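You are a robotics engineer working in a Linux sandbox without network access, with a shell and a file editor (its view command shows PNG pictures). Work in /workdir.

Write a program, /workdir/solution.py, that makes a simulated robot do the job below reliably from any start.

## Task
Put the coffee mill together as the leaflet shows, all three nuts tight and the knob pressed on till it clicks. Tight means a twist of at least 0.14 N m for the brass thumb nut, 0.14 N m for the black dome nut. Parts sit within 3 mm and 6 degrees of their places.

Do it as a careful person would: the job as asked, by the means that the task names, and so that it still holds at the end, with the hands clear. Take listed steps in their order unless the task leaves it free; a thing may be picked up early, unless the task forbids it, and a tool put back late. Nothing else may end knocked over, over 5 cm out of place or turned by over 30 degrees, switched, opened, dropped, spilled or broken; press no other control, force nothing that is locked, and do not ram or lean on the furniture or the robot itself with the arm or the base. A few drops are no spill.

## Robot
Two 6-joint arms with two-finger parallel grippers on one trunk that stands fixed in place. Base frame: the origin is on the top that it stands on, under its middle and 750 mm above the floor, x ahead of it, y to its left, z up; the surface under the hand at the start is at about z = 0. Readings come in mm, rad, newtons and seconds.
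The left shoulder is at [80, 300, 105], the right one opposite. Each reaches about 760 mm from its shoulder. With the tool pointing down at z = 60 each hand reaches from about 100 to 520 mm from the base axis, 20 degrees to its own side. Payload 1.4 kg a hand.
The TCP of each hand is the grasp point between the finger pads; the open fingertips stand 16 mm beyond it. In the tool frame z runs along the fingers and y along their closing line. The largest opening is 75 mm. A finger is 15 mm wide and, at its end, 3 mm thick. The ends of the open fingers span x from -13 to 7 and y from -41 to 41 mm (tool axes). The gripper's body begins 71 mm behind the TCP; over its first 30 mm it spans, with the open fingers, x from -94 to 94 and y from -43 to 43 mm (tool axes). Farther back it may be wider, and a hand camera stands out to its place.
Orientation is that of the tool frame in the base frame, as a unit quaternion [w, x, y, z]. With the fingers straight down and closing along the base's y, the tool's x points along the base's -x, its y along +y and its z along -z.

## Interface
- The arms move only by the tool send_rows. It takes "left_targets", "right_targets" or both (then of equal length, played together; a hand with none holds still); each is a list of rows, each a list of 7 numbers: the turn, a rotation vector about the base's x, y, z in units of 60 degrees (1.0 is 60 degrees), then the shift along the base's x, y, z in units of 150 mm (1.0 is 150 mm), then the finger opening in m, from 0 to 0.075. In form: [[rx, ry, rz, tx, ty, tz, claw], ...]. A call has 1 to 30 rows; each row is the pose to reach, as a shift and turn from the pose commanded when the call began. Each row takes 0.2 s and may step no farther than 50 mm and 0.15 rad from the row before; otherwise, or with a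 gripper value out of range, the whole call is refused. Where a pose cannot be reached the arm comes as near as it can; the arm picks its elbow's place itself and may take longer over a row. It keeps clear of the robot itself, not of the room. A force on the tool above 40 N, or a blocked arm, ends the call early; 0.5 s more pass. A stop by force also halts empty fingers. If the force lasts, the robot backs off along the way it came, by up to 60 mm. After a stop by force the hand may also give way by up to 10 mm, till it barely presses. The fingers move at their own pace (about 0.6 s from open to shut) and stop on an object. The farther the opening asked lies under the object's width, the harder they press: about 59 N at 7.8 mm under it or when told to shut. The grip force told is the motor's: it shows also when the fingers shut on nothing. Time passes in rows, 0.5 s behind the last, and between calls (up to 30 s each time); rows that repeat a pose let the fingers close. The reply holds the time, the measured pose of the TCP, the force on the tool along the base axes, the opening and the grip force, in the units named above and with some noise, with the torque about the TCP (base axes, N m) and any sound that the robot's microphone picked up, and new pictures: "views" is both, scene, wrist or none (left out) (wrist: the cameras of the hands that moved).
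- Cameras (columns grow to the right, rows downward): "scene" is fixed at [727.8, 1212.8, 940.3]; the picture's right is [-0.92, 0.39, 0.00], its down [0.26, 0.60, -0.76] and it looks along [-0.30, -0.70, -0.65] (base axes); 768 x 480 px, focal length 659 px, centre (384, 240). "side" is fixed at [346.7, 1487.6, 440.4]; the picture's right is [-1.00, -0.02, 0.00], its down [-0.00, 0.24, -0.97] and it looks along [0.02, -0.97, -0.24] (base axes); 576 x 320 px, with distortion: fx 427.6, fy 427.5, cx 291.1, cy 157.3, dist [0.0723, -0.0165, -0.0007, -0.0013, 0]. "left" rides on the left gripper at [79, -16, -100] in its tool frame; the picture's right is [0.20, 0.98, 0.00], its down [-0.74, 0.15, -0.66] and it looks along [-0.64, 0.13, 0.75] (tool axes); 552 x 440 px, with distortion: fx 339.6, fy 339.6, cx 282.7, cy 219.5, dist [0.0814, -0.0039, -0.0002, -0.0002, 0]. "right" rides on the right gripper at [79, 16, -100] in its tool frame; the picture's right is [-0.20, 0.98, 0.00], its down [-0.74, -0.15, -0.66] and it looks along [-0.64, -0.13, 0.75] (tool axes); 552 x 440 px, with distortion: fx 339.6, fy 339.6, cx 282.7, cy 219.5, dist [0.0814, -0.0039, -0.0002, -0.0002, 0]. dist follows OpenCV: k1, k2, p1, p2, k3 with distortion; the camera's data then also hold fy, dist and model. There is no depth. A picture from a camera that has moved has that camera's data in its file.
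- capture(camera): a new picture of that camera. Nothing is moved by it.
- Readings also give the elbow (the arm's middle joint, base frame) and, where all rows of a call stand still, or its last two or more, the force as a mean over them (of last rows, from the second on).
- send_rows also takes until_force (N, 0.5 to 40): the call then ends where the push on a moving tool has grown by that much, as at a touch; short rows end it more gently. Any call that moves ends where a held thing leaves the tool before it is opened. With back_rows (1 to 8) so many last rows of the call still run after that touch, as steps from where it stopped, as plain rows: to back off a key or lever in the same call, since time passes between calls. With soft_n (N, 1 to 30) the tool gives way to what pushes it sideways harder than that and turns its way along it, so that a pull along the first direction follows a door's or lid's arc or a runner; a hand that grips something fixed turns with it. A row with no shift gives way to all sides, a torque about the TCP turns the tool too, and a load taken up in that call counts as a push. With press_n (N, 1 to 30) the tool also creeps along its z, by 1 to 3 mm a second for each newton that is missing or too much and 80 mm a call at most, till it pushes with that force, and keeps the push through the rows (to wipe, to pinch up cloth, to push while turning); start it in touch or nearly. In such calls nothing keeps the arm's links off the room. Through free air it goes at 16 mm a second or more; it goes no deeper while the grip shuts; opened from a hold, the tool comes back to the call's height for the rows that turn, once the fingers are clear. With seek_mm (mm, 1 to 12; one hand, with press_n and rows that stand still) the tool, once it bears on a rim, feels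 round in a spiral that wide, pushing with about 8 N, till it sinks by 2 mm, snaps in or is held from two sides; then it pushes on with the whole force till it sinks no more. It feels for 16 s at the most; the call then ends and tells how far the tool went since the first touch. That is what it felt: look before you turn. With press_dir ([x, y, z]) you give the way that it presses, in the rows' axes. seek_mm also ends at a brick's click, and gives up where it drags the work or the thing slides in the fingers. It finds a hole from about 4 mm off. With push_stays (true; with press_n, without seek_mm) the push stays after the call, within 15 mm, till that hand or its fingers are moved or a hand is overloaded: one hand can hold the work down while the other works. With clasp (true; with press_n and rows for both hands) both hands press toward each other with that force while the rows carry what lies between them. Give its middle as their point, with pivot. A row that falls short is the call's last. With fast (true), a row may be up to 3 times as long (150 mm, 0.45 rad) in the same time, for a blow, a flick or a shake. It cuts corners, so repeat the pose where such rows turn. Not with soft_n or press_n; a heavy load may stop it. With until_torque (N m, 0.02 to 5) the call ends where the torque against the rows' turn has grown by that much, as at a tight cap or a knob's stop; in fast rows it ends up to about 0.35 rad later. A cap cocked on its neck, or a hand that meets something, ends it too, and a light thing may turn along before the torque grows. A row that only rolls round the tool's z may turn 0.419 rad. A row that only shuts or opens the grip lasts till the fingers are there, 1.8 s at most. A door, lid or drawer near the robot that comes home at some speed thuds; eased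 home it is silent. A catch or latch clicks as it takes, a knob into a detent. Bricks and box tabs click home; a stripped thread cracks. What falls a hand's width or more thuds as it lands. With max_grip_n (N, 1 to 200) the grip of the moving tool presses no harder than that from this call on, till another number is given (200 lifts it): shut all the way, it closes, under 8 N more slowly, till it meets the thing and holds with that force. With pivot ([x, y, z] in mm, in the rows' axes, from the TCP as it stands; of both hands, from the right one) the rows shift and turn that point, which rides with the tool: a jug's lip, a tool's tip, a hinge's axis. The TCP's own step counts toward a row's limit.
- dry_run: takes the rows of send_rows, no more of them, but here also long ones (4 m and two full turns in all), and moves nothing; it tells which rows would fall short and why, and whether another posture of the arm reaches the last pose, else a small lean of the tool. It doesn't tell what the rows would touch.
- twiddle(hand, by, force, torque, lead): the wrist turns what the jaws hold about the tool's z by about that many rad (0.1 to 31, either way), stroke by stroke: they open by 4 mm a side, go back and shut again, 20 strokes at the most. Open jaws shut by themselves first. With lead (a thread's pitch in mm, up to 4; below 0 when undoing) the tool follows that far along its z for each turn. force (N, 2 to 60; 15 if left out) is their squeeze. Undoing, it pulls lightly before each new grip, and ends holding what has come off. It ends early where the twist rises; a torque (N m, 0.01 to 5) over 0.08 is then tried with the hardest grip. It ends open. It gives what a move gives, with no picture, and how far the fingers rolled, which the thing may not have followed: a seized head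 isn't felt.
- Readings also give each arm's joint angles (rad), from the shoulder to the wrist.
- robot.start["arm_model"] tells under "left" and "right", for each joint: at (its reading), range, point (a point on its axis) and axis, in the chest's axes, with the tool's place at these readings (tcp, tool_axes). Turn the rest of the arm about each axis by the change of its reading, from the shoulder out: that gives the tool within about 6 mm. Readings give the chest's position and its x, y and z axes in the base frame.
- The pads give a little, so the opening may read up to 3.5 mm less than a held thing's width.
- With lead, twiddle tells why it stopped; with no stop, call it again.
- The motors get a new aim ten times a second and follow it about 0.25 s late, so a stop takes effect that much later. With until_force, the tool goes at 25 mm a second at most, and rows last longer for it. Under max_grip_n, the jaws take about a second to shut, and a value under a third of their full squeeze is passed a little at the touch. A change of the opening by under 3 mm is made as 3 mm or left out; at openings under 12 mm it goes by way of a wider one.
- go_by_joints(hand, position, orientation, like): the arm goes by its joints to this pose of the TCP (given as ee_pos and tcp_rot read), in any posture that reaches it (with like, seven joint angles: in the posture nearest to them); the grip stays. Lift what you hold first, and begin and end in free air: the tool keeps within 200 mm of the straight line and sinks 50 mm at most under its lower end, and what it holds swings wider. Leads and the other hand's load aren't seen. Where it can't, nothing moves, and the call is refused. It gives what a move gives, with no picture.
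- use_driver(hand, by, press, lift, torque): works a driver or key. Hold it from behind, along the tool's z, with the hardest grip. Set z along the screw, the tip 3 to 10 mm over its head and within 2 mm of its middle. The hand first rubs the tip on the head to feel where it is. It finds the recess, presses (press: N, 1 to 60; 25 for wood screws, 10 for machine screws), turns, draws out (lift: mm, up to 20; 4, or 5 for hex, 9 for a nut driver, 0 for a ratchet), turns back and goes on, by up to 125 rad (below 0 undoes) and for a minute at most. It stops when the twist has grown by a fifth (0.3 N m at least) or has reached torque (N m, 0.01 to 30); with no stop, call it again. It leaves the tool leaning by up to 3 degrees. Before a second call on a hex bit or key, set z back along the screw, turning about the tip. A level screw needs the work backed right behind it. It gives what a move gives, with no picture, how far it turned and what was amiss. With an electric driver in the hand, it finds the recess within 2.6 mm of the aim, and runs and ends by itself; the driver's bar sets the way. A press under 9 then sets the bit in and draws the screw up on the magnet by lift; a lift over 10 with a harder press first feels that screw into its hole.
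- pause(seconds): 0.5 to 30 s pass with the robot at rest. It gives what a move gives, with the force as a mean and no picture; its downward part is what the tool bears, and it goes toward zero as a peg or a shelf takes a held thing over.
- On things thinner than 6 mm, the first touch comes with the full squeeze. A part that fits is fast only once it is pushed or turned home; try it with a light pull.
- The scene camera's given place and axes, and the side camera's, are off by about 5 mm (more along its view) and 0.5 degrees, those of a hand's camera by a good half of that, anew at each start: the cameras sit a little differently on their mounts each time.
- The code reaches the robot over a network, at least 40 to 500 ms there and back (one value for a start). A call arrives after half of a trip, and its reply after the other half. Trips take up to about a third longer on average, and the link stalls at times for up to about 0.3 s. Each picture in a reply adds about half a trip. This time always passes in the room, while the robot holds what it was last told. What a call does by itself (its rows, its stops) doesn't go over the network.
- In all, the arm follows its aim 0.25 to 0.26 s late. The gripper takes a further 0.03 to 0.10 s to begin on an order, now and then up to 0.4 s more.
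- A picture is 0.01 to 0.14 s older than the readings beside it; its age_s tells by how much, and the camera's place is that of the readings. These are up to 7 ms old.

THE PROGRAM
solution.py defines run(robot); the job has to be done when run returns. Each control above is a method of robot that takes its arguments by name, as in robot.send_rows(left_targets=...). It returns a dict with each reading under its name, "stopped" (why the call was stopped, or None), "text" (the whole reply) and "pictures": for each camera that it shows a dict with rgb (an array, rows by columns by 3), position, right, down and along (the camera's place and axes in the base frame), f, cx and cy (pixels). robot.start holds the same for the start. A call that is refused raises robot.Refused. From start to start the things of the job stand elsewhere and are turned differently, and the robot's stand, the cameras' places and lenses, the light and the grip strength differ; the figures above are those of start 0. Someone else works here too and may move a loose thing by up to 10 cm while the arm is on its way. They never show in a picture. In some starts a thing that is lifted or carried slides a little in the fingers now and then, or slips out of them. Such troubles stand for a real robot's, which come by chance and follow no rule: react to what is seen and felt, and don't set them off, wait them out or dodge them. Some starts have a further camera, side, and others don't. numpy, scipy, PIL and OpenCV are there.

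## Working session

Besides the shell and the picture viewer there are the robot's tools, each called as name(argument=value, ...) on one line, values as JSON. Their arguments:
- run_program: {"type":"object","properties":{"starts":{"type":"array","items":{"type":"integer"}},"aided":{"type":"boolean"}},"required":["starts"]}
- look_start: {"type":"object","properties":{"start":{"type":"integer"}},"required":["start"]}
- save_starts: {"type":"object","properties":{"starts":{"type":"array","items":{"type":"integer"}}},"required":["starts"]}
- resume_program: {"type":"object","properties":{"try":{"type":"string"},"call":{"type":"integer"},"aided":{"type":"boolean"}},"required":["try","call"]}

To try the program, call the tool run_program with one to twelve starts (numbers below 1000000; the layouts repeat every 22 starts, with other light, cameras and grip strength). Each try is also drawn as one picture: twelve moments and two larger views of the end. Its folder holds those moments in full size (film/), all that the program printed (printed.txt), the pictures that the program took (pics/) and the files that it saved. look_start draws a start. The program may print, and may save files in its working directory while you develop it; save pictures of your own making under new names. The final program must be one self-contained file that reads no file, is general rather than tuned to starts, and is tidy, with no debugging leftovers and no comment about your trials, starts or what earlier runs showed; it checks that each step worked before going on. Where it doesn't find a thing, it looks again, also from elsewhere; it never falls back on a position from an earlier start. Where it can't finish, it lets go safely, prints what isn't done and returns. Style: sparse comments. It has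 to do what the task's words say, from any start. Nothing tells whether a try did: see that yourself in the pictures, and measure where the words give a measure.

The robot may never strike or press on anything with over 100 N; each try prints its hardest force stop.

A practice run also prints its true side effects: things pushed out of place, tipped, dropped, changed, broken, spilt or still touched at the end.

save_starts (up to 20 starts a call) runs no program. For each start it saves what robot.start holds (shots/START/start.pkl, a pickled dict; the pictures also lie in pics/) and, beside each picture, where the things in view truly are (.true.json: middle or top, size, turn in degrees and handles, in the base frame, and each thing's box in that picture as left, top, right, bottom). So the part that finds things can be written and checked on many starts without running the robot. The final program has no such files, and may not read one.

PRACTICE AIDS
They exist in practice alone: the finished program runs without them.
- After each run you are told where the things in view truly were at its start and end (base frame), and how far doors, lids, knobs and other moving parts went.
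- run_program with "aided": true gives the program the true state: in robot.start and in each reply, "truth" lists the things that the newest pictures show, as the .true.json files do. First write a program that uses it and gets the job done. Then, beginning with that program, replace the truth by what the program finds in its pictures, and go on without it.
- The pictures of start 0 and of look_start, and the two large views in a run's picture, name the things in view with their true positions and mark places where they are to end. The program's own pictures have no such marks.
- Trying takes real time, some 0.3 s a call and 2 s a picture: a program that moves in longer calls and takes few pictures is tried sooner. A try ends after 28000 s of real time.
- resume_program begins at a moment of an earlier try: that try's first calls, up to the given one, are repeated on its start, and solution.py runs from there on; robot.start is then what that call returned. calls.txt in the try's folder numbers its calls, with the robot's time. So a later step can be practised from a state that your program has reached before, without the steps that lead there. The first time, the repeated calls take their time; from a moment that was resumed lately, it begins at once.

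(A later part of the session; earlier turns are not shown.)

```bash
cd /workdir; cat src/60_world.py
```

```text
# ---------------------------------------------------------------- the table and what is on it

SEEN = 0.56
ON_TABLE = spread((3, 3, 0.1), (0.1, 0.1, 3))
SKIN = finger_skin()
MAST = 52.0
MAST_LINE = vec(0, 0, 70), vec(-162, 0, 540)
GAZES = [rx(0.29) @ ry(aside) for aside in (0, 0.22, -0.22, 0.42, -0.42)]
MIDWAY = vec(0, -0.18, 1.5, 1.33, 0, 0)


class Thing:
    """A part, or the easel. Its pose counts from its parent: an arm, another thing or the table (None)."""

    def __init__(self, belief, name, solid):
        self.belief, self.name, self.kind, self.solid = belief, name, name.split()[0], solid
        self.node, self.parent, self.known, self.done = belief.add(ON_TABLE), None, False, False
        self.slack, self.hint, self.fast = ON_TABLE, None, False
        self.height = solid.hi[2] + 14 * (name == "spindle")
        self.skin = solid.P[np.unique(np.round(solid.P / 6), axis=0, return_index=True)[1]]

    def tool(self):
        return self.node.value() if self.parent is None else self.parent.tool() @ self.node.value()

    @property
    def T(self):
        return self.node.T if self.parent is None else self.parent.T @ self.node.T

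    @property
    def middle(self):
        return apply(self.T, self.solid.middle)

    @property
    def top(self):
        return apply(self.T, self.solid.hull)[:, 2].max()

    def hang(self, parent, slack):
        U = self.tool()
        self.belief.assign(self.node, U if parent is None else parent.tool().inverse() @ U)
        self.parent, self.slack = parent, slack

    def put(self, T, cov, parent=None, slack=ON_TABLE):
        self.belief.reset(self.node, T, cov)
        self.parent, self.slack, self.known = parent, slack, True

    def lay(self, T, mm):
        """Note that it lies on the table about as T has it."""
        T = self.solid.resting(*apply(T, self.solid.middle)[:2], self.solid.level(T))
        self.put(T, self.solid.sliding(T, mm, 4), None, self.solid.sliding(T, 3, 4))
        self.done = False

    def lose(self, near):
        self.hang(None, ON_TABLE)
        self.known, self.hint = False, near

    @property
    def root(self):
        return self.parent.root if isinstance(self.parent, Thing) else self

    def on(self, other):
        return self is other or isinstance(self.parent, Thing) and self.parent.on(other)


def balls(arm, q, width):
    """Middles and radii of balls that cover an arm; the hand's come first, and their number."""
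    frames = arm.frames(q, True)
    y, half = -17.0 * arm.side, max(32.0, width / 2 + 8)
    hand = [(a, b, -79, 19) for a in (-78, -55, -32, -10) for b in np.linspace(-half, half, 5)]
    hand += [(87, y, -107, 21), (50, y, -112, 10), (15, y, -118, 10), (-44, 0, -118, 32), (-44, 0, -160, 32)]
    fingers = [np.c_[(SKIN + (0, width / 2, 0)) * (1, s, 1), np.zeros(len(SKIN))] for s in (1, -1)]
    hand = np.vstack(fingers + [hand])
    shoulder, elbow, wrist = (frames[k][:3, 3] for k in (1, 2, 3))
    P = np.vstack([apply(frames[6] @ arm.wander.T, hand[:, :3]), apply(frames[4], [(45, 0, 0), (70, 0, 0), (0, 0, 38)]),
                   np.linspace(wrist, elbow, 6), np.linspace(elbow, shoulder, 6)[1:4]])
    return P, np.r_[hand[:, 3], 33, 33, 33, 38, [42] * 8], len(hand) + 2


def outer_balls(arm, q, width):
    P, r, _ = balls(arm, q, width)
    some = (r > 0) | (np.arange(len(r)) % 5 == 0)
    return np.vstack([np.c_[P[some], np.maximum(r[some], 5)], [*arm.base[:3, 3], 60]])


def self_room(arm, q, P, r):
    """The least gap between some balls and the arm's own foot, column and upper arm."""
    post, (shoulder, elbow) = arm.base[:3, 3], (T[:3, 3] for T in arm.frames(q)[1:3])
    foot = np.linalg.norm(np.maximum(np.abs(P - post * (1, 1, 0)) - (0, 77, 43), 0), axis=1)
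    column, upper_arm = segment_distance(P, post * (1, 1, 0), post), segment_distance(P, shoulder, elbow)
    return (np.min([foot - 31, column - 55, upper_arm - 42], 0) - r).min()


def apart(a, b):
    return (cdist(a[:, :3], b[:, :3]) - a[:, 3:] - b[:, 3]).min()


def blocked(P, eye, shape):
    """Which of the points P are hidden from the eye by one of some balls."""
    return np.array([np.any(segment_distance(shape[:, :3], p, eye) < shape[:, 3]) for p in P])


def segment_distance(P, a, b):
    t = np.clip((P - a) @ (b - a) / ((b - a) @ (b - a)), 0, 1)
    return np.linalg.norm(P - a - t[:, None] * (b - a), axis=1)


def explore(arm, ends, free, rng):
    """Grow random trees of postures from both ends till they meet. Gives the way after the first end, or None."""
    trees = [[(q, [q])] for q in ends]

    def grow(tree, goal, most):
        q, way = min(tree, key=lambda node: norm((node[0] - goal) * LEVER))
        new = q + (goal - q) * min(1.0, most / (norm((goal - q) * LEVER) + 1e-6))
        if arm.leeway(new) > min(0.02, arm.leeway(q)) and free(q, new):
            tree.append((new, way + [new]))
            return True
        return False

    for n in range(900):
        tree, other = trees[n % 2], trees[1 - n % 2]
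        goal = RAISED + (ends[0] + (ends[1] - ends[0]) * rng.random()) * (1, 0, 0, 0, 0, 1)
        goal = (goal if n % 6 < 4 else ends[n % 2]) + rng.normal(size=6) * 130 / LEVER
        if grow(tree, goal, rng.uniform(30, 130)) and grow(other, tree[-1][0], np.inf):
            way = trees[0][-1][1] + trees[1][-1][1][-2::-1]
            for k in range(len(way) - 2, 0, -1):
                if norm((way[k + 1] - way[k - 1]) * LEVER) < 260 and free(way[k - 1], way[k + 1]):
                    del way[k]
            return way[1:]
    return None


class World:
    def __init__(self, robot):
        self.robot, self.belief, self.solids = robot, Belief(), kit()
        self.left, self.right = self.arms = [Arm(robot, name, self.belief) for name in ("left", "right")]
        names = ["easel", "body", "drawer", "hopper", "lid", "block", "spindle", "crank", "ring", "wheel", "knob",
                 "dome", "nut 1", "nut 2"]
        self.things = {name: Thing(self.belief, name, self.solids[name.split()[0]]) for name in names}
        self.scene = self.belief.add(spread((4, 4, 8), 0.5), Picture(robot.start["pictures"]["scene"]).given)
        self.fingers = [Solid([finger(s)], 2) for s in (1, -1)]
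        self.slide = Solid([box(*SLIDE)], 8, 4)
        self.jaws = Solid([finger(1, OPEN), finger(-1, OPEN)], 1)
        self.jaws.keep_edges(self.jaws.P[:, 2] > np.where(self.jaws.P[:, 0] > 0, -48, -40))
        self.rng, self.table = np.random.default_rng(1), None

    def __getitem__(self, name):
        return self.things[name]

    def other(self, arm):
        return self.right if arm is self.left else self.left

    # ------------------------------------------------------------ room to move

    def obstacles(self, arm=None, skip=()):
        """Solids and their poses; a fitted crank that has swung out of sight may be anywhere on its circle."""
        things = [t for t in self.things.values() if t not in skip and (arm is None or t.parent is not arm)]
        return [(t.solid, t.T) if t.known else (self.solids["sweep"], t.T) for t in things
                if t.known or t.done and t.name == "crank"]

    def floor(self):
        """The height up to which things may stand that haven't been found."""
        lost = [t for t in self.things.values() if not t.known and t.name != "easel"]
        riders = [t.top for t in self.things.values() if t.known and any(t.on(other) for other in lost)]
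        return max([t.height for t in lost] + riders, default=0.0)

    def rooms(self, arm, path, width, load=None, obstacles=None, floor=None, alone=False):
        """For each posture, the least gap between the arm, with a load (thing, pose in the tool), and all else."""
        points, own, post = [], [], arm.base[:3, 3]
        for q in path:
            P, r, hand = balls(arm, q, width)
            if load:
                extra = apply(arm.place(q) @ load[1], load[0].skin)
                P, r, hand = np.vstack([extra, P]), np.r_[np.zeros(len(extra)), r], hand + len(extra)
            own.append(self_room(arm, q, P[:hand], r[:hand]))
            points.append(P)
        P, r = np.vstack(points), np.tile(r, len(path))
        gap = np.minimum(np.hypot(P[:, 0], P[:, 1]), segment_distance(P, *MAST_LINE)) - MAST
        floor, upper_arm = self.floor() if floor is None else floor, np.hypot(*(P - post).T[:2]) < 110
        gap = np.minimum(gap, P[:, 2] - np.where(upper_arm, min(floor, 120), floor))
        if self.table is not None:
            gap = np.minimum(gap, self.unknown(arm, P))
        other = self.other(arm)
        Q = outer_balls(other, other.rest if alone else other.q, other.width)
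        near = np.all((P > Q[:, :3].min(0) - 150) & (P < Q[:, :3].max(0) + 150), 1)
        if near.any():
            gap[near] = np.minimum(gap[near], (cdist(P[near], Q[:, :3]) - Q[:, 3]).min(1) - 10)
        for solid, T in self.obstacles(arm) if obstacles is None else obstacles:
            near = np.linalg.norm(P - apply(T, solid.middle), axis=1) - r < solid.radius + 40
            if near.any():
                gap[near] = np.minimum(gap[near], solid.distance(apply(inv(T), P[near])))
        return np.minimum((gap - r).reshape(len(path), -1).min(1), own)

    def unknown(self, arm, P):
        """How far points stay from where others' things may stand, beside ours, or a wall, behind the easel."""
        beyond, (x, y, _) = self.beyond_table(P), apply(inv(self["easel"].T), P).T
        wall = np.max([125 - y - 0.2 * np.abs(x), 45 - beyond, 262 - np.hypot(*(P - arm.base[:3, 3]).T[:2])], 0)
        return np.minimum(wall, np.maximum(170 - beyond, P[:, 2] - 135))

    def mark_table(self):
        """Take as the free table only what lies between the things that have been seen on it."""
        P = [apply(t.T, t.solid.hull)[:, :2] for t in self.things.values() if t.known]
        P += [circle(40, 8, *self.left.base[:2, 3]), circle(40)]
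        self.table = ConvexHull(np.vstack(P + ([] if self.table is None else [self.table.points[self.table.vertices]])))

    def beyond_table(self, P):
        return (P[..., :2] @ self.table.equations[:, :2].T + self.table.equations[:, 2]).max(-1)

    def room(self, *arguments, **options):
        return self.rooms(*arguments, **options).min()

    def carried(self, arm):
        return arm.held and (arm.held, arm.held.node.T)

    def route(self, arm, goal, roam=False):
        """Joint values to pass on the way to a goal; where the way is long, above all that is loose."""
        width, load, obstacles = max(arm.width, arm.opening), self.carried(arm), self.obstacles(arm)
        tops = [t.top for t in self.things.values() if t.known and not (t.done or t is arm.held or t.name == "easel")]
        height = np.clip(max(tops, default=0) + 16, 60, 135) if load else 135
        ends = np.array([arm.q, goal])
        have = self.rooms(arm, ends, width, load, obstacles) - 1.5

        def free(a, b):
            path = np.linspace(a, b, 2 + int(norm((b - a) * LEVER) / 18))
            need = np.minimum((have + slope * cdist(path * LEVER, ends * LEVER)).min(1), most)
            return np.all(self.rooms(arm, path, width, load, obstacles) > need)

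        def raised(q):
            low, high = (v + q * (1, 0, 0, 0, 0, 1) for v in (MIDWAY, RAISED))
            return [q + (low - q) * t for t in (0, 0.1, 0.2, 0.3, 0.45, 0.7)] + list(np.linspace(low, high, 4))

        def aloft(q):
            T = arm.place(q)
            P = apply(T, [(0, 0, TIP), (87, 0, -107)])
            lowest = apply(T @ load[1], load[0].skin)[:, 2].min() if load else np.inf
            return min(P[0, 2], P[1, 2] - 21, lowest) > height

        for slope, most in ((0.08, 20), (0.03, 12), (0, 5)):
            if norm((goal - arm.q) * LEVER) < 160 and free(arm.q, goal):
                return [goal]
            options = [[v for v in raised(q) if not roam and aloft(v) and free(q, v)] for q in ends]
            for (_, a), (_, b) in sorted(itertools.product(*map(enumerate, options)), key=lambda p: p[0][0] + p[1][0]):
                if free(a, b):
                    return [a, b, goal]
            way = explore(arm, ends, free, self.rng)
            if way:
                return way
        raise Stuck(f"no free way for the {arm.name} arm")

    def travel(self, arm, goal, alone=True):
        """Take the arm to joint values; the other arm first makes way unless both are at work."""
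        if goal is None:
            raise Stuck(f"the {arm.name} hand cannot reach")
        if alone:
            self.park(self.other(arm))
        for attempt in range(4):
            way = self.route(arm, goal, attempt > 1)
            whole = arm.follow([b for a, b in zip([arm.q] + way, way[:-1]) if norm(b - a) > 0.01] + [goal])
            if whole or norm((goal - arm.q) * LEVER) < 25:
                return
        raise Stuck(f"the {arm.name} arm is held up")

    def park(self, arm):
        if norm((arm.q - arm.rest) * LEVER) > 30:
            self.travel(arm, arm.rest, False)

    def open(self, arm, opening):
        """Set the empty fingers, once they are clear of everything."""
        for attempt in range(3):
            if min(self.room(arm, [arm.q], width) for width in np.linspace(arm.width, opening, 4)) > 5:
                break
            if attempt < 2:
                self.rise(arm, 25)
            else:
                self.park(arm)
        arm.jaws(opening)

    def rise(self, arm, height):
        """Lift the hand straight up, or as nearly so as the arm allows."""
        ways = (UP, unit(UP - arm.T[:3, 2]), -arm.T[:3, 2])
        for within, way, share in itertools.product((2, 12), ways, (1, 0.7)):
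            path = arm.straight(arm.T, shifted(arm.T, way * height * share), 9, within)
            if path:
                arm.follow(path, 10)
                return

    def attach(self, arm, thing, point):
        """Note that the fingers have shut on a point of a thing, which centres and squares it."""
        T = inv(arm.T) @ thing.T
        at_point = inv(T) @ pose(apply(T, point))
        A = adjoint(at_point)
        thing.hang(arm, A @ spread((1.2, 0.5, 1.2), (1, 2.5, 1.2)) @ A.T)
        arm.held, arm.held_width = thing, arm.width
        self.belief.loosen(thing.node, A @ spread((0.4, 2, 0.3), (1.5, 0.5, 2)) @ A.T)
        U, axis = thing.node.value() @ at_point, T[:3, 2]
        square = pose(U.T[:3, 3] * (1, 0, 1), rot(np.cross(axis, unit(axis * (1, 0, 1)))))
        self.belief.tell(U, square, (FREE, 0.3, FREE), (1.0 if abs(axis[1]) < 0.2 else FREE, FREE, FREE))

    def spin(self, yaw):
        """Note that the spindle has been turned so that the crank points about this way."""
        node = self["spindle"].node
        node.T = node.T @ flat(0, 0, yaw - yaw_of(self["crank"].T))
        self.belief.loosen(node, spread(0.0, (0, 0, 10)))

    # ------------------------------------------------------------ looking

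    def hand(self, arm):
        fingers = [(f, arm.T @ pose((0, s * arm.width / 2, 0))) for f, s in zip(self.fingers, (1, -1))]
        return fingers + [(self.slide, arm.T)]

    def hands(self, camera, arm=None):
        """The grippers' parts as (solid, pose in the camera's axes, margin)."""
        return [(solid, inv(camera) @ T, 0.6 if a is arm else 1.5 if a.held else 12)
                for a in self.arms for solid, T in self.hand(a)]

    def trunk(self):
        """Balls for the columns that may hide something from a hand's camera."""
        return np.array([(*a.base[:2, 3], z, 52) for a in self.arms for z in (0, 50, 105)] + [(0, 0, 20, MAST)])

    def screens(self, camera, arm=None, skip=None):
        """All that may hide a thing."""
        return self.hands(camera, arm) + [(t.solid, inv(camera) @ t.T, -0.3 if t.parent or skip and skip.parent else 1.0)
                                          for t in self.things.values() if t.known and t is not skip]

    def measure(self, pic, camera, thing, arm=None, slack=None, need=SEEN):
        """Refine a thing's pose, and the camera's, on one picture. Gives the fit, or None."""
        slack = thing.slack if slack is None else slack
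        U = camera().inverse() @ thing.tool()
        fit = locate(pic, thing.solid, U.T, self.belief.spread(U) + slack, self.screens(camera().T, arm, thing),
                     self.rng)
        if fit is None or fit.score < need * thing.solid.crisp:
            return None
        info, pull = fit.blunted()
        fit.moved = surprise(self.belief.spread(U), twist(U.T, fit.T), info, pull) > 18
        if fit.moved:
            self.belief.loosen(thing.node, slack)
        self.belief.update(U, fit.T, info, pull)
        return fit

    def snap(self, arm):
        return Picture(self.robot.capture(camera=arm.name)["pictures"][arm.name])

    def sight(self, pic, arm, thing):
        """Measure a thing; where it isn't as expected, allow for a greater shift."""
        fit = self.measure(pic, arm.camera, thing, arm)
        for times in (16, 64) if thing is arm.held and thing.solid.radius > 35 else (16,):
            fit = fit or self.measure(pic, arm.camera, thing, arm, times * thing.slack, SEEN + 0.08)
        return fit

    def look(self, arm, *things, keen=()):
        """Take a picture and refine what the hand holds, then the given things, large ones first."""
        pic, things = self.snap(arm), sorted({*things, *keen} - {arm.held}, key=lambda t: (-t.solid.radius, t.name))
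        fits = {arm.held: self.sight(pic, arm, arm.held)} if arm.held else {}
        for t in things:
            if t.known:
                fits[t] = self.sight(pic, arm, t) if t in keen else self.measure(pic, arm.camera, t, arm)
        return fits

    def near(self, point):
        return [t for t in self.things.values() if t.known and t.name != "easel" and not (t.done and t.name == "ring")
                and norm((t.middle - point) * (1, 1, 0.5)) < 130 + t.solid.radius]

    def watch(self, arm, part=None, keenly=False, eye=None):
        """Look at what a hand holds and at all that is joined to a part. Gives whether each of the two showed."""
        root = part and part.root
        joined = [t for t in self.things.values() if t.on(root) and not (t.name == "ring" and self["hopper"].done)]
        fits = self.look(eye or arm, *joined, keen=[part] * keenly + [arm.held] * bool(eye))
        proofs = joined if part is root or part.name == "spindle" else [part]
        return bool(fits.get(arm.held)), any(map(fits.get, proofs))

    def watch_across(self, arm, part, point):
        """The same with the other hand's camera as well, from the side. Gives whether the part showed."""
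        eye, held = self.other(arm), arm.held
        own, toward = unit(point - arm.camera().T[:3, 3]), bearing(point - eye.base[:3, 3])
        skip = [t for t in self.things.values() if t is held or t.solid.distance(apply(inv(t.T), [point]))[0] < 8]
        wishes = [unit(rz(toward + turn) @ (1, 0, -0.5)) for turn in (0, 0.9, -0.9, 1.8, -1.8)]
        views = (self.vantage(eye, point, wish, 140 + held.solid.radius, skip, own) for wish in wishes)
        try:
            self.travel(eye, next((q for q in views if q is not None), None), False)
        except Stuck:
            self.park(eye)
            return False
        self.belief.loosen(held.node, about(held.solid.middle, spread(1.5, 1.5)))
        self.watch(arm, part)
        found = self.watch(arm, part, True, eye)[1]
        self.park(eye)
        return found

    def confirm(self, arm, part):
        sought = part.root if part.name == "spindle" else part
        if not self.check(arm, sought):
            raise Stuck(f"the {sought.name} is not where it was")

    def check(self, arm, thing):
        """Whether a thing is about where it was thought to be; if not, it counts as lost."""
        if self.look(arm, *self.near(thing.middle), keen=[thing]).get(thing):
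            return True
        back, toward = arm.q, unit((thing.middle - arm.base[:3, 3]) * (1, 1, 0))
        riders = [t for t in self.things.values() if t.on(thing)]
        views = [self.vantage(arm, thing.middle, rz(side) @ toward - 1.2 * UP, 130 + thing.solid.radius, riders)
                 for side in (0.7, -0.7)]
        if thing.done and all(q is None for q in views):
            return True
        for q in views:
            if q is not None:
                self.travel(arm, q, False)
                if self.look(arm, *self.near(thing.middle), keen=[thing]).get(thing):
                    self.travel(arm, back, False)
                    return True
        if thing.parent is self["block"]:
            thing.parent.lose(thing.parent.middle)
        thing.lose(thing.middle)
        return False

    def vantage(self, arm, point, wish, far=190.0, skip=(), across=UP):
        """A posture from which the hand camera sees a point: as nearly along `wish` as it can, not along `across`."""
        n, noise = 30000, self.rng.normal
        ways = unit(unit(wish) + noise(size=(n, 3)) * self.rng.uniform(0, 0.7, (n, 1)))
        sides, times = unit(np.cross(ways, noise(size=(n, 3)))), 1 + np.abs(noise(0, 0.8, n))
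        C = np.tile(np.eye(4), (n, 1, 1))
        C[:, :3] = np.stack([sides, np.cross(ways, sides), ways, point - ways * far * times[:, None]], 2)
        gaze = np.arange(n) % len(GAZES)
        T = C @ np.array([inv(arm.mount.T @ pose(R=R)) for R in GAZES])[gaze]
        cost = np.arccos(np.minimum(ways @ unit(wish), 1)) + 0.5 * times + 0.4 * T[:, 2, 2] + 0.2 * ((gaze + 1) // 2)
        cost += 0.15 * arm.strain(arm.backward(T))
        obstacles, load, trunk = self.obstacles(arm), self.carried(arm), self.trunk()
        blinds = self.obstacles(arm, skip) + self.hand(self.other(arm))
        cramped = np.linalg.norm(np.stack([C, T])[..., :2, 3] - arm.base[:2, 3], axis=2).min(0) < 110
        cost[cramped | (ways[:, 2] > -0.35) | (ways @ across > 0.65) | (T[:, 2, 3] < self.floor() + 25)] = np.inf
        order = np.argsort(cost)[:min(4000, np.isfinite(cost).sum())]
        for solid, at in blinds:
            order = order[~solid.hides(apply(inv(at), C[order, :3, 3]), apply(inv(at), point))]
        for k in order[:250]:
            at = load and inv(T[k] @ load[1])
            if load and load[0].solid.hides(apply(at, [point]), apply(at, C[k, :3, 3]))[0]:
                continue
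            q = None if blocked([point], C[k, :3, 3], trunk)[0] else arm.solve(T[k], 0.05)
            if q is not None and self.room(arm, [q], max(arm.width, arm.opening), load, obstacles) > 14:
                return q
        return None

    def wake(self, arm):
        """Correct the hand camera's place by the outline of the open fingers, and lift the hand."""
        U, pic = arm.mount.value().inverse(), Picture(self.robot.start["pictures"][arm.name])
        fit = locate(pic, self.jaws, U.T, self.belief.spread(U) + spread(0.3, 0.1), (), self.rng)
        if fit and fit.score > 0.6:
            self.belief.update(U, fit.T, *fit.blunted())
        arm.anchor(arm.q)
        arm.follow([arm.q + (0, -0.15, -0.09, 0, 0, 0), RAISED + arm.q * (1, 0, 0, 0, 0, 0)])
```

```bash
cd /workdir; cat src/75_planning.py
```

```text
# ---------------------------------------------------------------- where parts are held and where they belong

TURNS = np.arange(24) * PI / 12


class Hold:
    """Where an upright part is pinched: fingertips down to `level`, across `width`, first opened by `gap` more.
    With a gap below zero the fingers go into a hollow and spread. A `spare` hold is for carrying only."""

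    def __init__(self, level, width, headings=TURNS / DEG, at=(0, 0), gap=20, leans=range(-132, 133, 6), spare=False,
                 frame=np.eye(4)):
        self.level, self.width, self.at, self.spare, self.frame = level, width, at, spare, frame
        self.opening, self.shut = width + gap, 0.0 if gap > 0 else OPEN
        self.tools = [self.tool(heading * DEG, lean * DEG) for heading in headings for lean in leans]

    def tool(self, heading, lean):
        R = hand_turn(heading, lean)
        p = vec(*self.at, 0) - R @ PAD
        p[2] = self.level - min(R[2] @ (x, 0, TIP) for x in (-5.4, 5.9))
        return self.frame @ pose(p, R)


class Seat:
    """Where a part belongs on its parent. Along z of `frame` it is free above `clear`, may catch at the
    `gates` and comes to rest or is let go at `rest`."""

    def __init__(self, parent, place, gates, clear, play, rest=0.0, lean=46, frame=np.eye(4), spot=(0, 0)):
        self.parent, self.place, self.gates, self.clear, self.play = parent, place, gates, clear, play
        self.rest, self.lean, self.frame, self.spot = rest, lean * DEG, frame, spot
        self.level = frame[2, 2] < 0.5

    def way(self, home):
        poses = [home @ self.frame @ pose((*self.spot, h)) @ inv(self.frame) for h in (self.rest, self.clear + 8)]
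        return poses + [lifted(poses[-1], RISE)] * int(self.level)


RISE = 45.0
LYING = pose(R=[(0, 0, -1), (-1, 0, 0), (0, 1, 0)])
ACROSS = [h + d for h in (0, 180) for d in (0, 15, -15, 30, -30)]
HOLDS = {
    "body": [Hold(64, 28, gap=-16, leans=(16, 22, 28))],
    "drawer": [Hold(31, 7.9, (0, 180), (0, -3.95), 12)] + [
        Hold(22, 4.9, (90, 270), (x, 45), spare=True) for x in (-42, 42)],
    "ring": [Hold(14, 41.7, [h + d for h in (0, 180) for d in range(-45, 46, 15)])],
    "spindle": [Hold(50, 9.8)],
    "hopper": [Hold(36.5, 18.8, ACROSS, gap=16)] + [
        Hold(36.5, 3.1, (a - 90, a + 90), 38.5 * rz(a * DEG)[:2, 0], 16, range(30, 61, 6), True)
        for a in (25, 40, 55, 125, 140, 155, 205, 220, 235, 305, 320, 335)],
    "nut": [Hold(4.5, 21.5, gap=16)],
    "lid": [Hold(7, 29.8)],
    "wheel": [Hold(1.5, 39)],
    "crank": [Hold(1, 23.3, (0, 15, -15, 180, 165, 195), gap=16), Hold(11, 5.9, at=(CRANK, 0), spare=True)] + [
        Hold(1, 14, (0, 180), (x, 0), 16, spare=True) for x in (35, 58)],
    "dome": [Hold(2.5, 21.4)],
    "knob": [Hold(22, 28.6), Hold(-6, 40, (0, 180), (0, 20), 16, range(-42, 49, 6), True, LYING)],
}
PUSHER = Hold(13, 0, (), (0, -31))
SEATS = {
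    "drawer": Seat("body", (0, FRONT, SILL), [107.4], 109, 1.5, 38, 31, frame=pose((0, 107.35, 0)) @ FORWARD, spot=(0, 4.5)),
    "ring": Seat("body", (0, 0, POCKET), [14], 14, 1.0, 6),
    "spindle": Seat("body", (0, 0, POCKET), [8], 30, 0.6),
    "hopper": Seat("body", (0, 0, PLATE), [54.5, 41.9, 33.5, 17, 8], 91, 0.8),
    "nut 1": Seat("body", (STUD, STUD, PLATE + EAR), [12.5], 13, 0.8, 6.3),
    "nut 2": Seat("body", (-STUD, -STUD, PLATE + EAR), [12.5], 13, 0.8, 6.3),
    "lid": Seat("spindle", (0, 0, 60), [45, 32.4, 24], 45, 0.6),
    "wheel": Seat("spindle", (0, 0, 74), [31, 18.4, 10], 31, 0.8),
    "crank": Seat("spindle", (0, 0, 84), [21, 8.4], 21, 0.6),
    "dome": Seat("spindle", (0, 0, 91.4), [13.6], 14, 0.8, 6.7),
    "knob": Seat("crank", (CRANK, 0, 7.4), [15.8], 16, 0.6, 10, 31),
}
STAND = Seat("block", (0, 0, 14), [8], 10, 0.6)
LOOSE = {"spindle": spread(0.3, (0.3, 0.3, 12)), "crank": about((19, 0, 0), spread(0.8, (2, 4, 5)))}
FOOT = (-70, -70), (70, 70)
LANE = (-52, -212), (52, -65)


class Move:
    """An arm, how it holds a thing (G: the tool in the thing's axes) and the pose that the thing is to get."""

    def __init__(self, arm, thing, hold, G, goal):
        self.arm, self.thing, self.hold, self.G, self.goal = arm, thing, hold, G, goal


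def filled(P):
    """Points all over the convex figure that the points P span on the table."""
    corners = P[ConvexHull(P[:, :2]).vertices, :2]
    rim = np.vstack([np.linspace(a, b, math.ceil(norm(b - a) / 10), endpoint=False)
                     for a, b in zip(corners, np.roll(corners, -1, 0))])
    rim = rim[np.unique(np.round(rim / 7), axis=0, return_index=True)[1]]
    return np.vstack([rim.mean(0) + (rim[::k] - rim.mean(0)) * s for k, s in ((1, 1), (2, 0.65), (4, 0.3))])


def corners_of(rectangle):
    return np.array([(x, y, 0) for x, _ in rectangle for _, y in rectangle], float)


def gaps(poses, rectangle, P):
    """For each pose, how far the points P stay outside a rectangle in its axes."""
    Q = (P - poses[:, None, :2, 3]) @ poses[:, :2, :2]
    return np.linalg.norm(np.maximum(np.maximum(rectangle[0] - Q, Q - rectangle[1]), 0), axis=2).min(1)


def longest_run(good):
    """Indices of the longest unbroken stretch of a ring of flags, counting down."""
    n = len(good)
    runs = ([*itertools.takewhile(lambda i: good[i], ((k - j) % n for j in range(n)))] for k in range(n))
    return max(runs, key=len)


class Planner:
    def __init__(self, world):
        self.world, self.site, self.whim, self.tried = world, None, 0.0, []
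        self.holds = {kind: [hold for hold in holds for _ in hold.tools] for kind, holds in HOLDS.items()}
        self.tools = {kind: np.array([G for hold in holds for G in hold.tools]) for kind, holds in HOLDS.items()}
        self.spare = {kind: np.array([hold.spare for hold in holds]) for kind, holds in self.holds.items()}
        self.feet = np.vstack([circle(r, 40, *a.base[:2, 3]) for a in world.arms for r in (100, 60)] + [circle(60, 30)])

    def on_table(self, poses, rectangle):
        P = (poses[:, None, :2, :2] @ corners_of(rectangle)[:, :2, None])[..., 0] + poses[:, None, :2, 3]
        return np.all(self.world.beyond_table(P) < 10, 1)

    def outline(self, thing):
        return filled(apply(thing.T, thing.solid.hull))

    def home(self, name, site=None):
        """Where a part will be, with the body at its site and the crank as the leaflet has it."""
        if name == "body":
            return self.site if site is None else site
        return self.home(SEATS[name].parent, site) @ pose(SEATS[name].place)

    def homes(self, thing):
        seat, turns = SEATS[thing.name], thing.solid.turns or 24
        parent = self.world[seat.parent]
        T = parent.T @ pose(seat.place) if parent.done else self.home(thing.name)
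        turns = (4 if parent.done else 24) if thing.name == "crank" else turns
        return [T @ flat(0, 0, 2 * PI * k / turns) for k in range(turns)]

    # ------------------------------------------------------------ carrying a part

    def ease(self, arm, thing, ways, seat=None, grips=slice(None)):
        """The cost of each grip (columns) for taking a thing through each list of poses (rows)."""
        ways, tools = np.asarray(ways), self.tools[thing.kind][grips]
        if len(ways) > 1 and len(ways) * len(tools) > 20000:
            return np.vstack([self.ease(arm, thing, half, seat, grips) for half in np.array_split(ways, 2)])
        T = ways[:, :, None] @ tools
        lean, spare = np.arccos(np.clip(-T[..., 2, 2], -1, 1)), self.spare[thing.kind][grips]
        camera = T[..., :3, :] @ (87, 0, -107, 1) - arm.base[:3, 3] * (1, 1, 0)
        fine = (lean < seat.lean) & ~spare if seat else lean < 62 * DEG
        fine &= (np.abs(T[..., 2, 1]) < 0.2) & (T[..., 2, :] @ (-94, 0, -62, 1) > 2) & (camera[..., 2] > 21)
        fine &= np.hypot(camera[..., 0], camera[..., 1]) > 85
        if seat is SEATS["knob"] and self.whim < 2:
            fine &= T[..., 2, 0] < 0.15  # the camera has to see under the knob
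        cost = np.full(fine.shape, np.inf)
        cost[fine] = arm.strain(arm.backward(T[fine])) + 0.6 * lean[fine] ** 2
        return cost.max(1) + 0.5 * spare

    def passage(self, arm, thing, way, grip, obstacles):
        """Joint values for a grip along a list of poses, if the open hand has room there; else None."""
        G, opening = self.tools[thing.kind][grip], self.holds[thing.kind][grip].opening
        path = [arm.solve(T @ G, 0.03) for T in [way[0], lifted(way[0], 15), *way[1:]]]
        if any(q is None for q in path) or self.world.room(arm, path, opening, None, obstacles, -2, True) < 0.5:
            return None
        if thing.name != "body" and self.world.room(arm, path[:2], opening, None, [(thing.solid, way[0])], -2, True) < -0.5:
            return None
        return path

    def takes(self, arm, thing, skip=(), most=40):
        """The easiest grips by which an arm can take a thing where it lies: {grip: (cost, joint values)}."""
        way = [thing.T, lifted(thing.T, self.rise(thing))]
        cost, obstacles = self.ease(arm, thing, [way])[0], self.world.obstacles(skip=[thing, *skip])
        cost, found = cost + self.whim * self.world.rng.random(len(cost)), {}
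        for grip in np.argsort(cost)[:np.isfinite(cost).sum()]:
            path = self.passage(arm, thing, way, grip, obstacles) if len(found) < most else None
            if path:
                hands = ((q, *balls(arm, q, self.holds[thing.kind][grip].opening)) for q in path)
                cramp = max(24 - min(self_room(arm, q, P[:n], r[:n]) for q, P, r, n in hands), 0) / 6
                found[grip] = cost[grip] + cramp + self.staleness(thing.T @ self.tools[thing.kind][grip]), path
        return found

    def staleness(self, T):
        """A cost for coming near the tool poses that this step has tried already."""
        return 2 * sum(norm(twist(other, T) * (1, 1, 1, 150, 150, 150)) < 75 for other in self.tried)

    def rise(self, thing):
        """How far a thing has to be lifted to come free."""
        seat = SEATS.get(thing.name)
        if seat and not seat.level and thing.parent is self.world[seat.parent]:
            return max(20.0, seat.clear + 8 - (thing.node.T[2, 3] - seat.place[2]))
        return RISE

    def choose(self, thing, goals, ways, extra, seat=None):
        """The cheapest move that takes a thing through one of the ways."""
        options, obstacles = [], self.world.obstacles(skip=[thing])
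        takes = {arm: self.takes(arm, thing, most=150) for arm in self.world.arms}
        for arm, found in takes.items():
            grips = list(found)
            cost = 2 * self.ease(arm, thing, ways, seat, grips) + [found[g][0] for g in grips] + extra[:, None]
            order = np.argsort(cost, None)[:min(1500, np.isfinite(cost).sum())]
            options += [(cost[k, n], arm, k, grips[n]) for k, n in zip(*np.unravel_index(order, cost.shape))]
        barred, best, least = set(), None, np.inf
        for cost, arm, k, grip in sorted(options, key=lambda o: o[0]):
            G, hold = self.tools[thing.kind][grip], self.holds[thing.kind][grip]
            key = arm, *np.round((ways[k][0] @ G)[:3].ravel() * 20)
            if cost >= least or key in barred or (arm, grip) in barred:
                continue
            path = self.passage(arm, thing, ways[k], grip, obstacles)
            if path and seat:
                cost += max(10 - self.world.room(arm, path[:1], hold.opening, None, obstacles, -50, True), 0) / 4
                cost += self.staleness(ways[k][0] @ G)
            if path and cost < least:
                if not arm.allowed(takes[arm][grip][1][::-1], hold.opening):
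                    key = arm, grip
                elif arm.allowed(path[::-1], hold.opening):
                    best, least = Move(arm, thing, hold, G, goals[k]), cost
            barred.add(key)
        return best

    def to_seat(self, thing):
        seat, homes = SEATS[thing.name], self.homes(thing)
        extra = np.zeros(len(homes))
        if thing.name == "crank":
            toward = bearing(self.world.right.base[:3, 3] - homes[0][:3, 3])
            extra += [abs(wrap(yaw_of(T) - toward)) < 50 * DEG for T in homes]
        move = self.choose(thing, homes, np.array([seat.way(T) for T in homes]), extra, seat)
        if move:
            move.goal = inv(self.world[seat.parent].T) @ move.goal
        return move

    def to_spot(self, thing, shun=None):
        """A move to a free spot of the table from which the thing is easier to fit."""
        world, seat = self.world, SEATS[thing.name]
        taken = [self.outline(t) for t in world.things.values() if t.known and t is not thing and not t.done]
        taken += [self.feet, filled(apply(self.site, corners_of(FOOT)))]
        if not world["drawer"].done and thing.name != "drawer":
            taken.append(filled(apply(self.site, corners_of(LANE) * (0.8, 1, 1))))
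        if shun:
            taken += [circle(r, 30, *shun.middle[:2]) for r in (40, 80)]
        attitudes = [np.eye(4)] * (thing.name != "spindle")
        if tilt_of(thing.T) > 150 * DEG:
            tools = [self.tools[thing.kind][grip] for arm in world.arms for grip in self.takes(arm, thing, most=2)]
            attitudes = [thing.solid.resting(0, 0, ry(PI / 2) @ rz(-bearing(G[:3, 2]))) for G in tools]
        elif tilt_of(thing.T) > 20 * DEG:
            attitudes.append(shifted(thing.T, thing.middle * (-1, -1, 0)))
        gives = {arm: self.ease(arm, thing, [seat.way(T) for T in self.homes(thing)], seat).min(0)
                 for arm in world.arms}
        goals, extra = [], []
        for attitude in attitudes:
            shape = apply(attitude, thing.solid.hull)[:, :2]
            rectangle = shape.min(0), shape.max(0)
            spots = np.array([flat(x, y, yaw) for x in range(60, 520, 30) for y in range(-210, 720, 30) for yaw in TURNS])
            spots = spots[self.on_table(spots, rectangle)]
            gap = np.concatenate([gaps(s, rectangle, np.vstack(taken)) for s in np.array_split(spots, 12)])
            cost = (np.maximum(55 - gap, 0) / 30) ** 2 + np.linalg.norm(spots[:, :3, 3] - thing.middle, axis=1) / 1500
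            ways = np.stack([spots @ attitude, lifted(spots @ attitude, RISE)], 1)[gap > 12]
            stands = tilt_of(attitude) < 20 * DEG
            promise = np.full(len(ways), np.inf)
            for arm, give in gives.items():
                then = 2 * give
                if not stands and goals:
                    some = np.array(goals[:400])
                    then = np.minimum(then, 3 + self.ease(arm, thing, np.stack([some, lifted(some, RISE)], 1)).min(0))
                grips = np.argsort(then)[:min(150 if stands else 400, np.isfinite(then).sum())]
                if len(grips) and len(ways):
                    promise = np.minimum(promise, (self.ease(arm, thing, ways, grips=grips) + then[grips]).min(1))
            cost = cost[gap > 12] + np.minimum(promise, 15) + 0.3 * world.rng.random(len(ways))
            cost[np.abs(ways[:, 0] - thing.T)[:, :3].reshape(-1, 12) @ np.tile((20, 20, 20, 1), 3) < 60] += 15
< truncated lines 267-292 >
                   for grip, (_, path) in self.takes(arm, thing, skip, 12).items())

    def to_clear(self, thing, possible):
        """A move that takes away a neighbour without which something is possible."""
        near = [t for t in self.loose() if t is not thing and norm(t.middle - thing.middle) < 320]
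        near.sort(key=lambda t: norm(t.middle - thing.middle))
        skips = [[t] for t in near] + [near[:n] for n in range(2, len(near) + 1)]
        for skip in skips if not possible(thing, ()) and possible(thing, near) else ():
            for other in skip if possible(thing, skip) else ():
                move = self.to_spot(other, thing)
                if move:
                    return move
        return None

    # ------------------------------------------------------------ pushing a part

    def remoteness(self, point):
        return min(norm((point - arm.base[:3, 3])[:2]) for arm in self.world.arms)

    def slides(self, thing, skip):
        """Ways to push a thing over or to a better place, best first: direction, distance, the pusher's height."""
        world, outline, options = self.world, self.outline(thing), []
        if thing.name in ("hopper", "ring") and abs(thing.T[2, 2]) < 0.5:
            options.append((-1, -unit(thing.T[:3, 2] * (1, 1, 0)), 0.8 * thing.top, 0.72 * thing.top))
        others = [t for t in world.things.values() if t.known and not t.parent and t not in (thing, *skip)]
        taken = np.vstack([self.feet, *map(self.outline, others)])
        for way, far in itertools.product([rz(turn)[:, 0] for turn in TURNS], (45, 75, 110)):
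            gap, end = [cdist(outline + way[:2] * d, taken).min() for d in np.linspace(0, far, 6)], shifted(thing.T, way * far)
            if min(gap[1:]) > min(gap[0] - 2, 12) and world.beyond_table(outline + way[:2] * far).max() < 10:
                cost = min(6, *(self.ease(arm, thing, [[end, lifted(end, RISE)]]).min() for arm in world.arms))
                cost += (max(70 - gap[-1], 0) / 30) ** 2 + max(self.remoteness(thing.middle + way * far) - 500, 0) / 30
                options.append((cost + self.whim * world.rng.random(), way, far, 0.0))
        return [option[1:] for option in sorted(options, key=lambda o: o[0])]

    def pushers(self, thing, way, height):
        """Arms, openings and tool poses that put fingertips, or the end of a held part, behind a thing."""
        world, sides = self.world, ConvexHull(self.outline(thing)).equations
        size = np.min(-(sides[:, :2] @ thing.middle[:2] + sides[:, 2]) / np.maximum(sides[:, :2] @ -way[:2], 1e-6))
        for arm, lean in itertools.product(world.arms, range(-18, 76, 3)):
            heading, load = bearing(thing.middle - arm.base[:3, 3]), world.carried(arm)
            abreast = wrap(bearing(way) - heading, PI)
            shapes = [(arm.width if load else 0, bank, 0) for bank in (0, PI / 2, -PI / 2)]
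            if not load:
                shapes += [(OPEN, bank, 4) for bank in (PI / 2, -PI / 2) if lean >= 40]
                shapes += [(14, abreast, -25)] * (abs(math.sin(lean * DEG) * math.sin(abreast)) < 0.3)
            for width, bank, cost in shapes:
                R, fingers = hand_turn(heading, lean * DEG, bank), SKIN + (0, width / 2, 0)
                P = (apply(load[1], load[0].skin) if load else np.vstack([fingers, fingers * (1, -1, 1)])) @ R.T
                tip = R[:, 2] * TIP if cost < 0 else P[P[:, 2] < P[:, 2].min() + 2].mean(0)
                for margin in (24, 16, 8):
                    T = pose(thing.middle - way * (size + margin) - tip, R)
                    T[2, 3] = height + 3 * bool(load) - P[:, 2].min()
                    q = arm.solve(T, 0.01)
                    if q is not None:
                        gap = world.room(arm, [q], width, load, [(thing.solid, thing.T)], -20, True)
                        yield abs(lean) - 0.5 * margin + 2 * max(5 - gap, 0) + cost, arm, width, T, size + margin

    def nudging(self, thing, skip=()):
        """An arm, its opening, a tool pose behind a thing and the push that makes it easier to take; or None."""
        world = self.world
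        for way, far, height in self.slides(thing, skip)[:40]:
            for _, arm, width, T, lap in sorted(self.pushers(thing, way, height), key=lambda o: o[0])[:60]:
                poses = [lifted(T, RISE)] + [shifted(T, way * d) for d in np.linspace(0, lap + far, 6)]
                path, load = [arm.solve(P, 0.01) for P in poses], world.carried(arm)
                if all(q is not None for q in path) and world.room(arm, path, width, load, [], -2, True) > 0:
                    room = world.room(arm, path, width, load, world.obstacles(arm, [thing, *skip]), -20, True)
                    if room > max(5 - 4 * self.whim, -2) and arm.allowed(path, width):
                        return arm, width, T, way * (lap + far)
        return None

    def pushing(self, drawer, only=None):
        """An arm and its tool poses (above, before the knob, with the drawer shut) to push the drawer in."""
        world, options = self.world, []
        home, obstacles = world["body"].T @ pose(SEATS["drawer"].place), world.obstacles(skip=[drawer])
        before = home @ pose((0, min(0, (inv(home) @ drawer.T)[1, 3]) - 12, 0))
        for arm, heading, lean in itertools.product([only] if only else world.arms, (0, PI), range(-24, 37, 6)):
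            G = turned(PUSHER.tool(heading, lean * DEG), vec(10 * DEG, 0, 0), vec(0, -31, 13))
            poses = [lifted(before @ G, RISE), before @ G, home @ G]
            path = [arm.solve(T, 0.05) for T in poses]
            if all(q is not None for q in path) and world.room(arm, path, 0, None, obstacles, alone=True) > 2:
                options.append((max(arm.strain(q) for q in path) + (lean * DEG) ** 2, arm, poses))
        if not options:
            raise Stuck("the drawer cannot be pushed in")
        return min(options, key=lambda o: o[0])[1:]

    # ------------------------------------------------------------ turning a nut

    def mill(self, site, names=("body", "drawer", "spindle", "hopper")):
        """What stands in the way of the hands once the mill is built up at a site."""
        world = self.world
        return ([(world[n].solid, self.home(n, site)) for n in names] +
                [(world[n].solid, world[n].T) for n in ("easel", "block") if world[n].known])

    def circles(self, arm, thing, axis, obstacles):
        """For some leans: the grip, and joint values at every turn about a nut where the open hand has room."""
        hold = HOLDS[thing.kind][0]
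        for lean in (8, 16, 24, 32, 40):
            G, ring = lifted(hold.tool(0, lean * DEG), 2.5 * (thing.kind == "dome")), []
            for turn in np.arange(48) * PI / 24:
                q, above = (arm.solve(axis @ flat(0, 0, turn, height) @ G, 0.05) for height in (0, 8))
                free = q is not None and above is not None
                free = free and self.world.room(arm, [q], hold.width + 12, None, obstacles, alone=True) > 2
                ring.append(q if free else None)
            yield G, ring

    def posts(self, arm, axis, obstacles, crank):
        """Tool poses (outside, inside the crank's circle) in which shut fingers bar the crank's way."""
        toward = bearing(arm.base[:3, 3] - axis[:3, 3])
        for side, lean in itertools.product(np.arange(-60, 61, 15) * DEG, (50 * DEG, 65 * DEG, 80 * DEG)):
            out, R = rz(toward + side)[:, 0], hand_turn(toward + side + PI, lean)
            poses = [pose(axis[:3, 3] + out * r - 24 * UP - R @ (5.9, 0, TIP), R) for r in (115, 70)]
            path = [arm.solve(T, 0.05) for T in poses]
            if crank is not None and abs(wrap(toward + side - crank)) < 25 * DEG or any(q is None for q in path):
                continue
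            if self.world.room(arm, path, 0, None, obstacles, alone=True) > 8:
                yield poses, outer_balls(arm, path[1], 0), float(arm.strain(path[1]))

    def turning(self, thing, site, obstacles, crank=None):
        """How to turn a nut: (worth, arm, grip, stroke as (from, to), the other hand's post), or None."""
        axis, options = self.home(thing.name, site), []
        for arm in self.world.arms:
            if options and max(o[0] for o in options) > 90 * DEG:
                break
            posts, extra = [(None, None, 0)], []
            if thing.name == "dome":
                posts = list(self.posts(self.world.other(arm), axis, obstacles, crank))
                extra = [(self.world.solids["sweep"], self.home("crank", site))]
            for G, ring in self.circles(arm, thing, axis, obstacles + extra) if posts else ():
                hands = [q is not None and outer_balls(arm, q, 35) for q in ring]
                for post, shape, strain in posts:
                    run = longest_run([h is not False and (post is None or apart(h, shape) > 16) for h in hands])
                    span = (len(run) - 1) * PI / 24
                    if span > 45 * DEG:
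                        worth = min(span, 170 * DEG) + 0.8 * (-G[2, 2] - 1) - 0.2 * strain
                        options.append((worth, arm, G, (run[0] * PI / 24, run[0] * PI / 24 - span), post))
        return max(options, key=lambda o: o[0], default=None)

    # ------------------------------------------------------------ the body's site

    def level_way(self, arm, body, G, goal, obstacles):
        """Joint values that lift the body, carry it upright to a pose and hold it above that."""
        def polar(T):
            d = T[:3, 3] - arm.base[:3, 3]
            return vec(bearing(d), math.hypot(d[0], d[1]), wrap(yaw_of(T @ G @ pose(R=DOWN)) - bearing(d)))

        start, end, load = polar(body.T), polar(goal), (body, inv(G))
        n = 2 + int(np.abs((end - start) * (300, 1, 100)).max() / 15)
        best, most = None, 8.0
        for bulge, rise in itertools.product((0, 50, -50, 100, 160), (60, 75, 45, 90, 32)):
            stations = start + np.outer(np.linspace(0, 1, n), end - start)
            stations[:, 1] += bulge * np.sin(np.linspace(0, PI, n))
            poses = (flat(*(arm.base[:2, 3] + far * rz(swing)[:2, 0]), swing + turn - yaw_of(G @ pose(R=DOWN)), rise)
                     for swing, far, turn in stations)
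            path = list(itertools.takewhile(lambda q: q is not None, (arm.solve(T @ G, 0.03) for T in poses)))
            room = self.world.room(arm, path, 15, load, obstacles, alone=True) if len(path) == n else 0
            if room > 14:
                return path
            if room > most:
                best, most = path, room
        return best

    def to_site(self, site, skip=()):
        """A move of the body to a site, with its way; or None."""
        body = self.world["body"]
        obstacles = self.world.obstacles(skip=[body, *skip])
        for arm in self.world.arms:
            for grip in self.takes(arm, body, skip):
                G = self.tools["body"][grip]
                if self.passage(arm, body, [site, lifted(site, RISE)], grip, obstacles):
                    move = Move(arm, body, HOLDS["body"][0], G, site)
                    move.path = self.level_way(arm, body, G, site, obstacles)
                    if move.path:
                        return move
        return None

    def in_the_way(self, sites, moved):
        """For each loose part, at which of the sites it would have to be cleared away, and how near it is."""
        for thing in self.loose():
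            foot, lane = (gaps(sites, rectangle, self.outline(thing)) for rectangle in (FOOT, LANE))
            yield thing, moved & (foot < 22) | (lane < 10) & (thing.name != "drawer"), foot

    def workable(self, site):
        """Whether the steps that need most room can be done at a site."""
        world, obstacles = self.world, self.mill(site, ["body"])
        drawer, seat = world["drawer"], SEATS["drawer"]
        way = seat.way(self.home("drawer", site))
        if not any(self.passage(arm, drawer, way, grip, obstacles) for arm in world.arms
                   for grip in np.flatnonzero(np.isfinite(self.ease(arm, drawer, [way], seat)[0]))):
            return False
        plans = (self.turning(world[name], site, self.mill(site)) for name in ("dome", "nut 1", "nut 2"))
        return all(plan and plan[0] > 65 * DEG for plan in plans)

    def choose_site(self):
        """Choose where the mill is built: both arms reach it there and the drawer has room to go in."""
        world, body, left = self.world, self.world["body"], self.world.left
        sites = np.array([flat(*body.T[:2, 3], yaw_of(body.T))] + [
            flat(*(left.base[:2, 3] + far * rz(swing * DEG)[:2, 0]), yaw)
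            for far in range(240, 390, 20) for swing in range(-78, 19, 4) for yaw in TURNS])
        moved = np.arange(len(sites)) > 0
        cost = moved * 3 + np.linalg.norm(sites[:, :3, 3] - body.T[:3, 3], axis=1) / 400
        cost += (np.maximum(np.linalg.norm(sites[:, :3, 3] - world.right.base[:3, 3], axis=1) - 600, 0) / 90) ** 2
        cost += (np.maximum(275 - np.linalg.norm(sites[:, :2, 3] - left.base[:2, 3], axis=1), 0) / 35) ** 2
        fixed = np.vstack([self.feet] + [self.outline(world[n]) for n in ("easel", "block") if world[n].known])
        cost[(gaps(sites, LANE, fixed) < 10) | moved & ((gaps(sites, FOOT, fixed) < 22) | ~self.on_table(sites, FOOT))] = np.inf
        for thing, blocks, gap in self.in_the_way(sites, moved):
            cost += np.where(blocks, 2 + (thing.solid.radius > 60), np.maximum(45 - gap, 0) / 45)
        sites, moved, cost = (a[np.isfinite(cost)] for a in (sites, moved, cost))
        for name, weight in (("drawer", 0.7), ("hopper", 0.3), ("knob", 0.7)):
            seat, thing = SEATS[name], world[name]
            ways = sites[:, None] @ np.array(seat.way(self.home(name, np.eye(4))))
            relays = [1.5 * np.isinf(self.ease(arm, thing, [[thing.T]])) * (name == "drawer") for arm in world.arms]
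            cost += np.min([weight * self.ease(arm, thing, ways, seat) + relay + (arm is not left)
                            for arm, relay in zip(world.arms, relays)], (0, 2))
        lifts = [self.ease(arm, body, np.stack([sites, lifted(sites, RISE)], 1)) +
                 self.ease(arm, body, [[body.T, lifted(body.T, 32)]]) for arm in world.arms]
        cost += np.where(moved, 0.3 * np.min(lifts, (0, 2)), 0)
        for _ in range(40):
            k = np.argmin(cost)
            if not np.isfinite(cost[k]):
                break
            blockers = [thing for thing, blocks, _ in self.in_the_way(sites[[k]], moved[[k]]) if blocks[0]]
            alike = (np.linalg.norm(sites[:, :3, 3] - sites[k, :3, 3], axis=1) < 30) & (sites[:, :3, 0] @ sites[k, :3, 0] > 0.9)
            if (not moved[k] or self.to_site(sites[k], blockers)) and self.workable(sites[k]):
                self.site = sites[k]
                return bool(moved[k])
            cost[alike] += 1.5
            cost[k] = np.inf
        raise Stuck("there is no room to build the mill")
```

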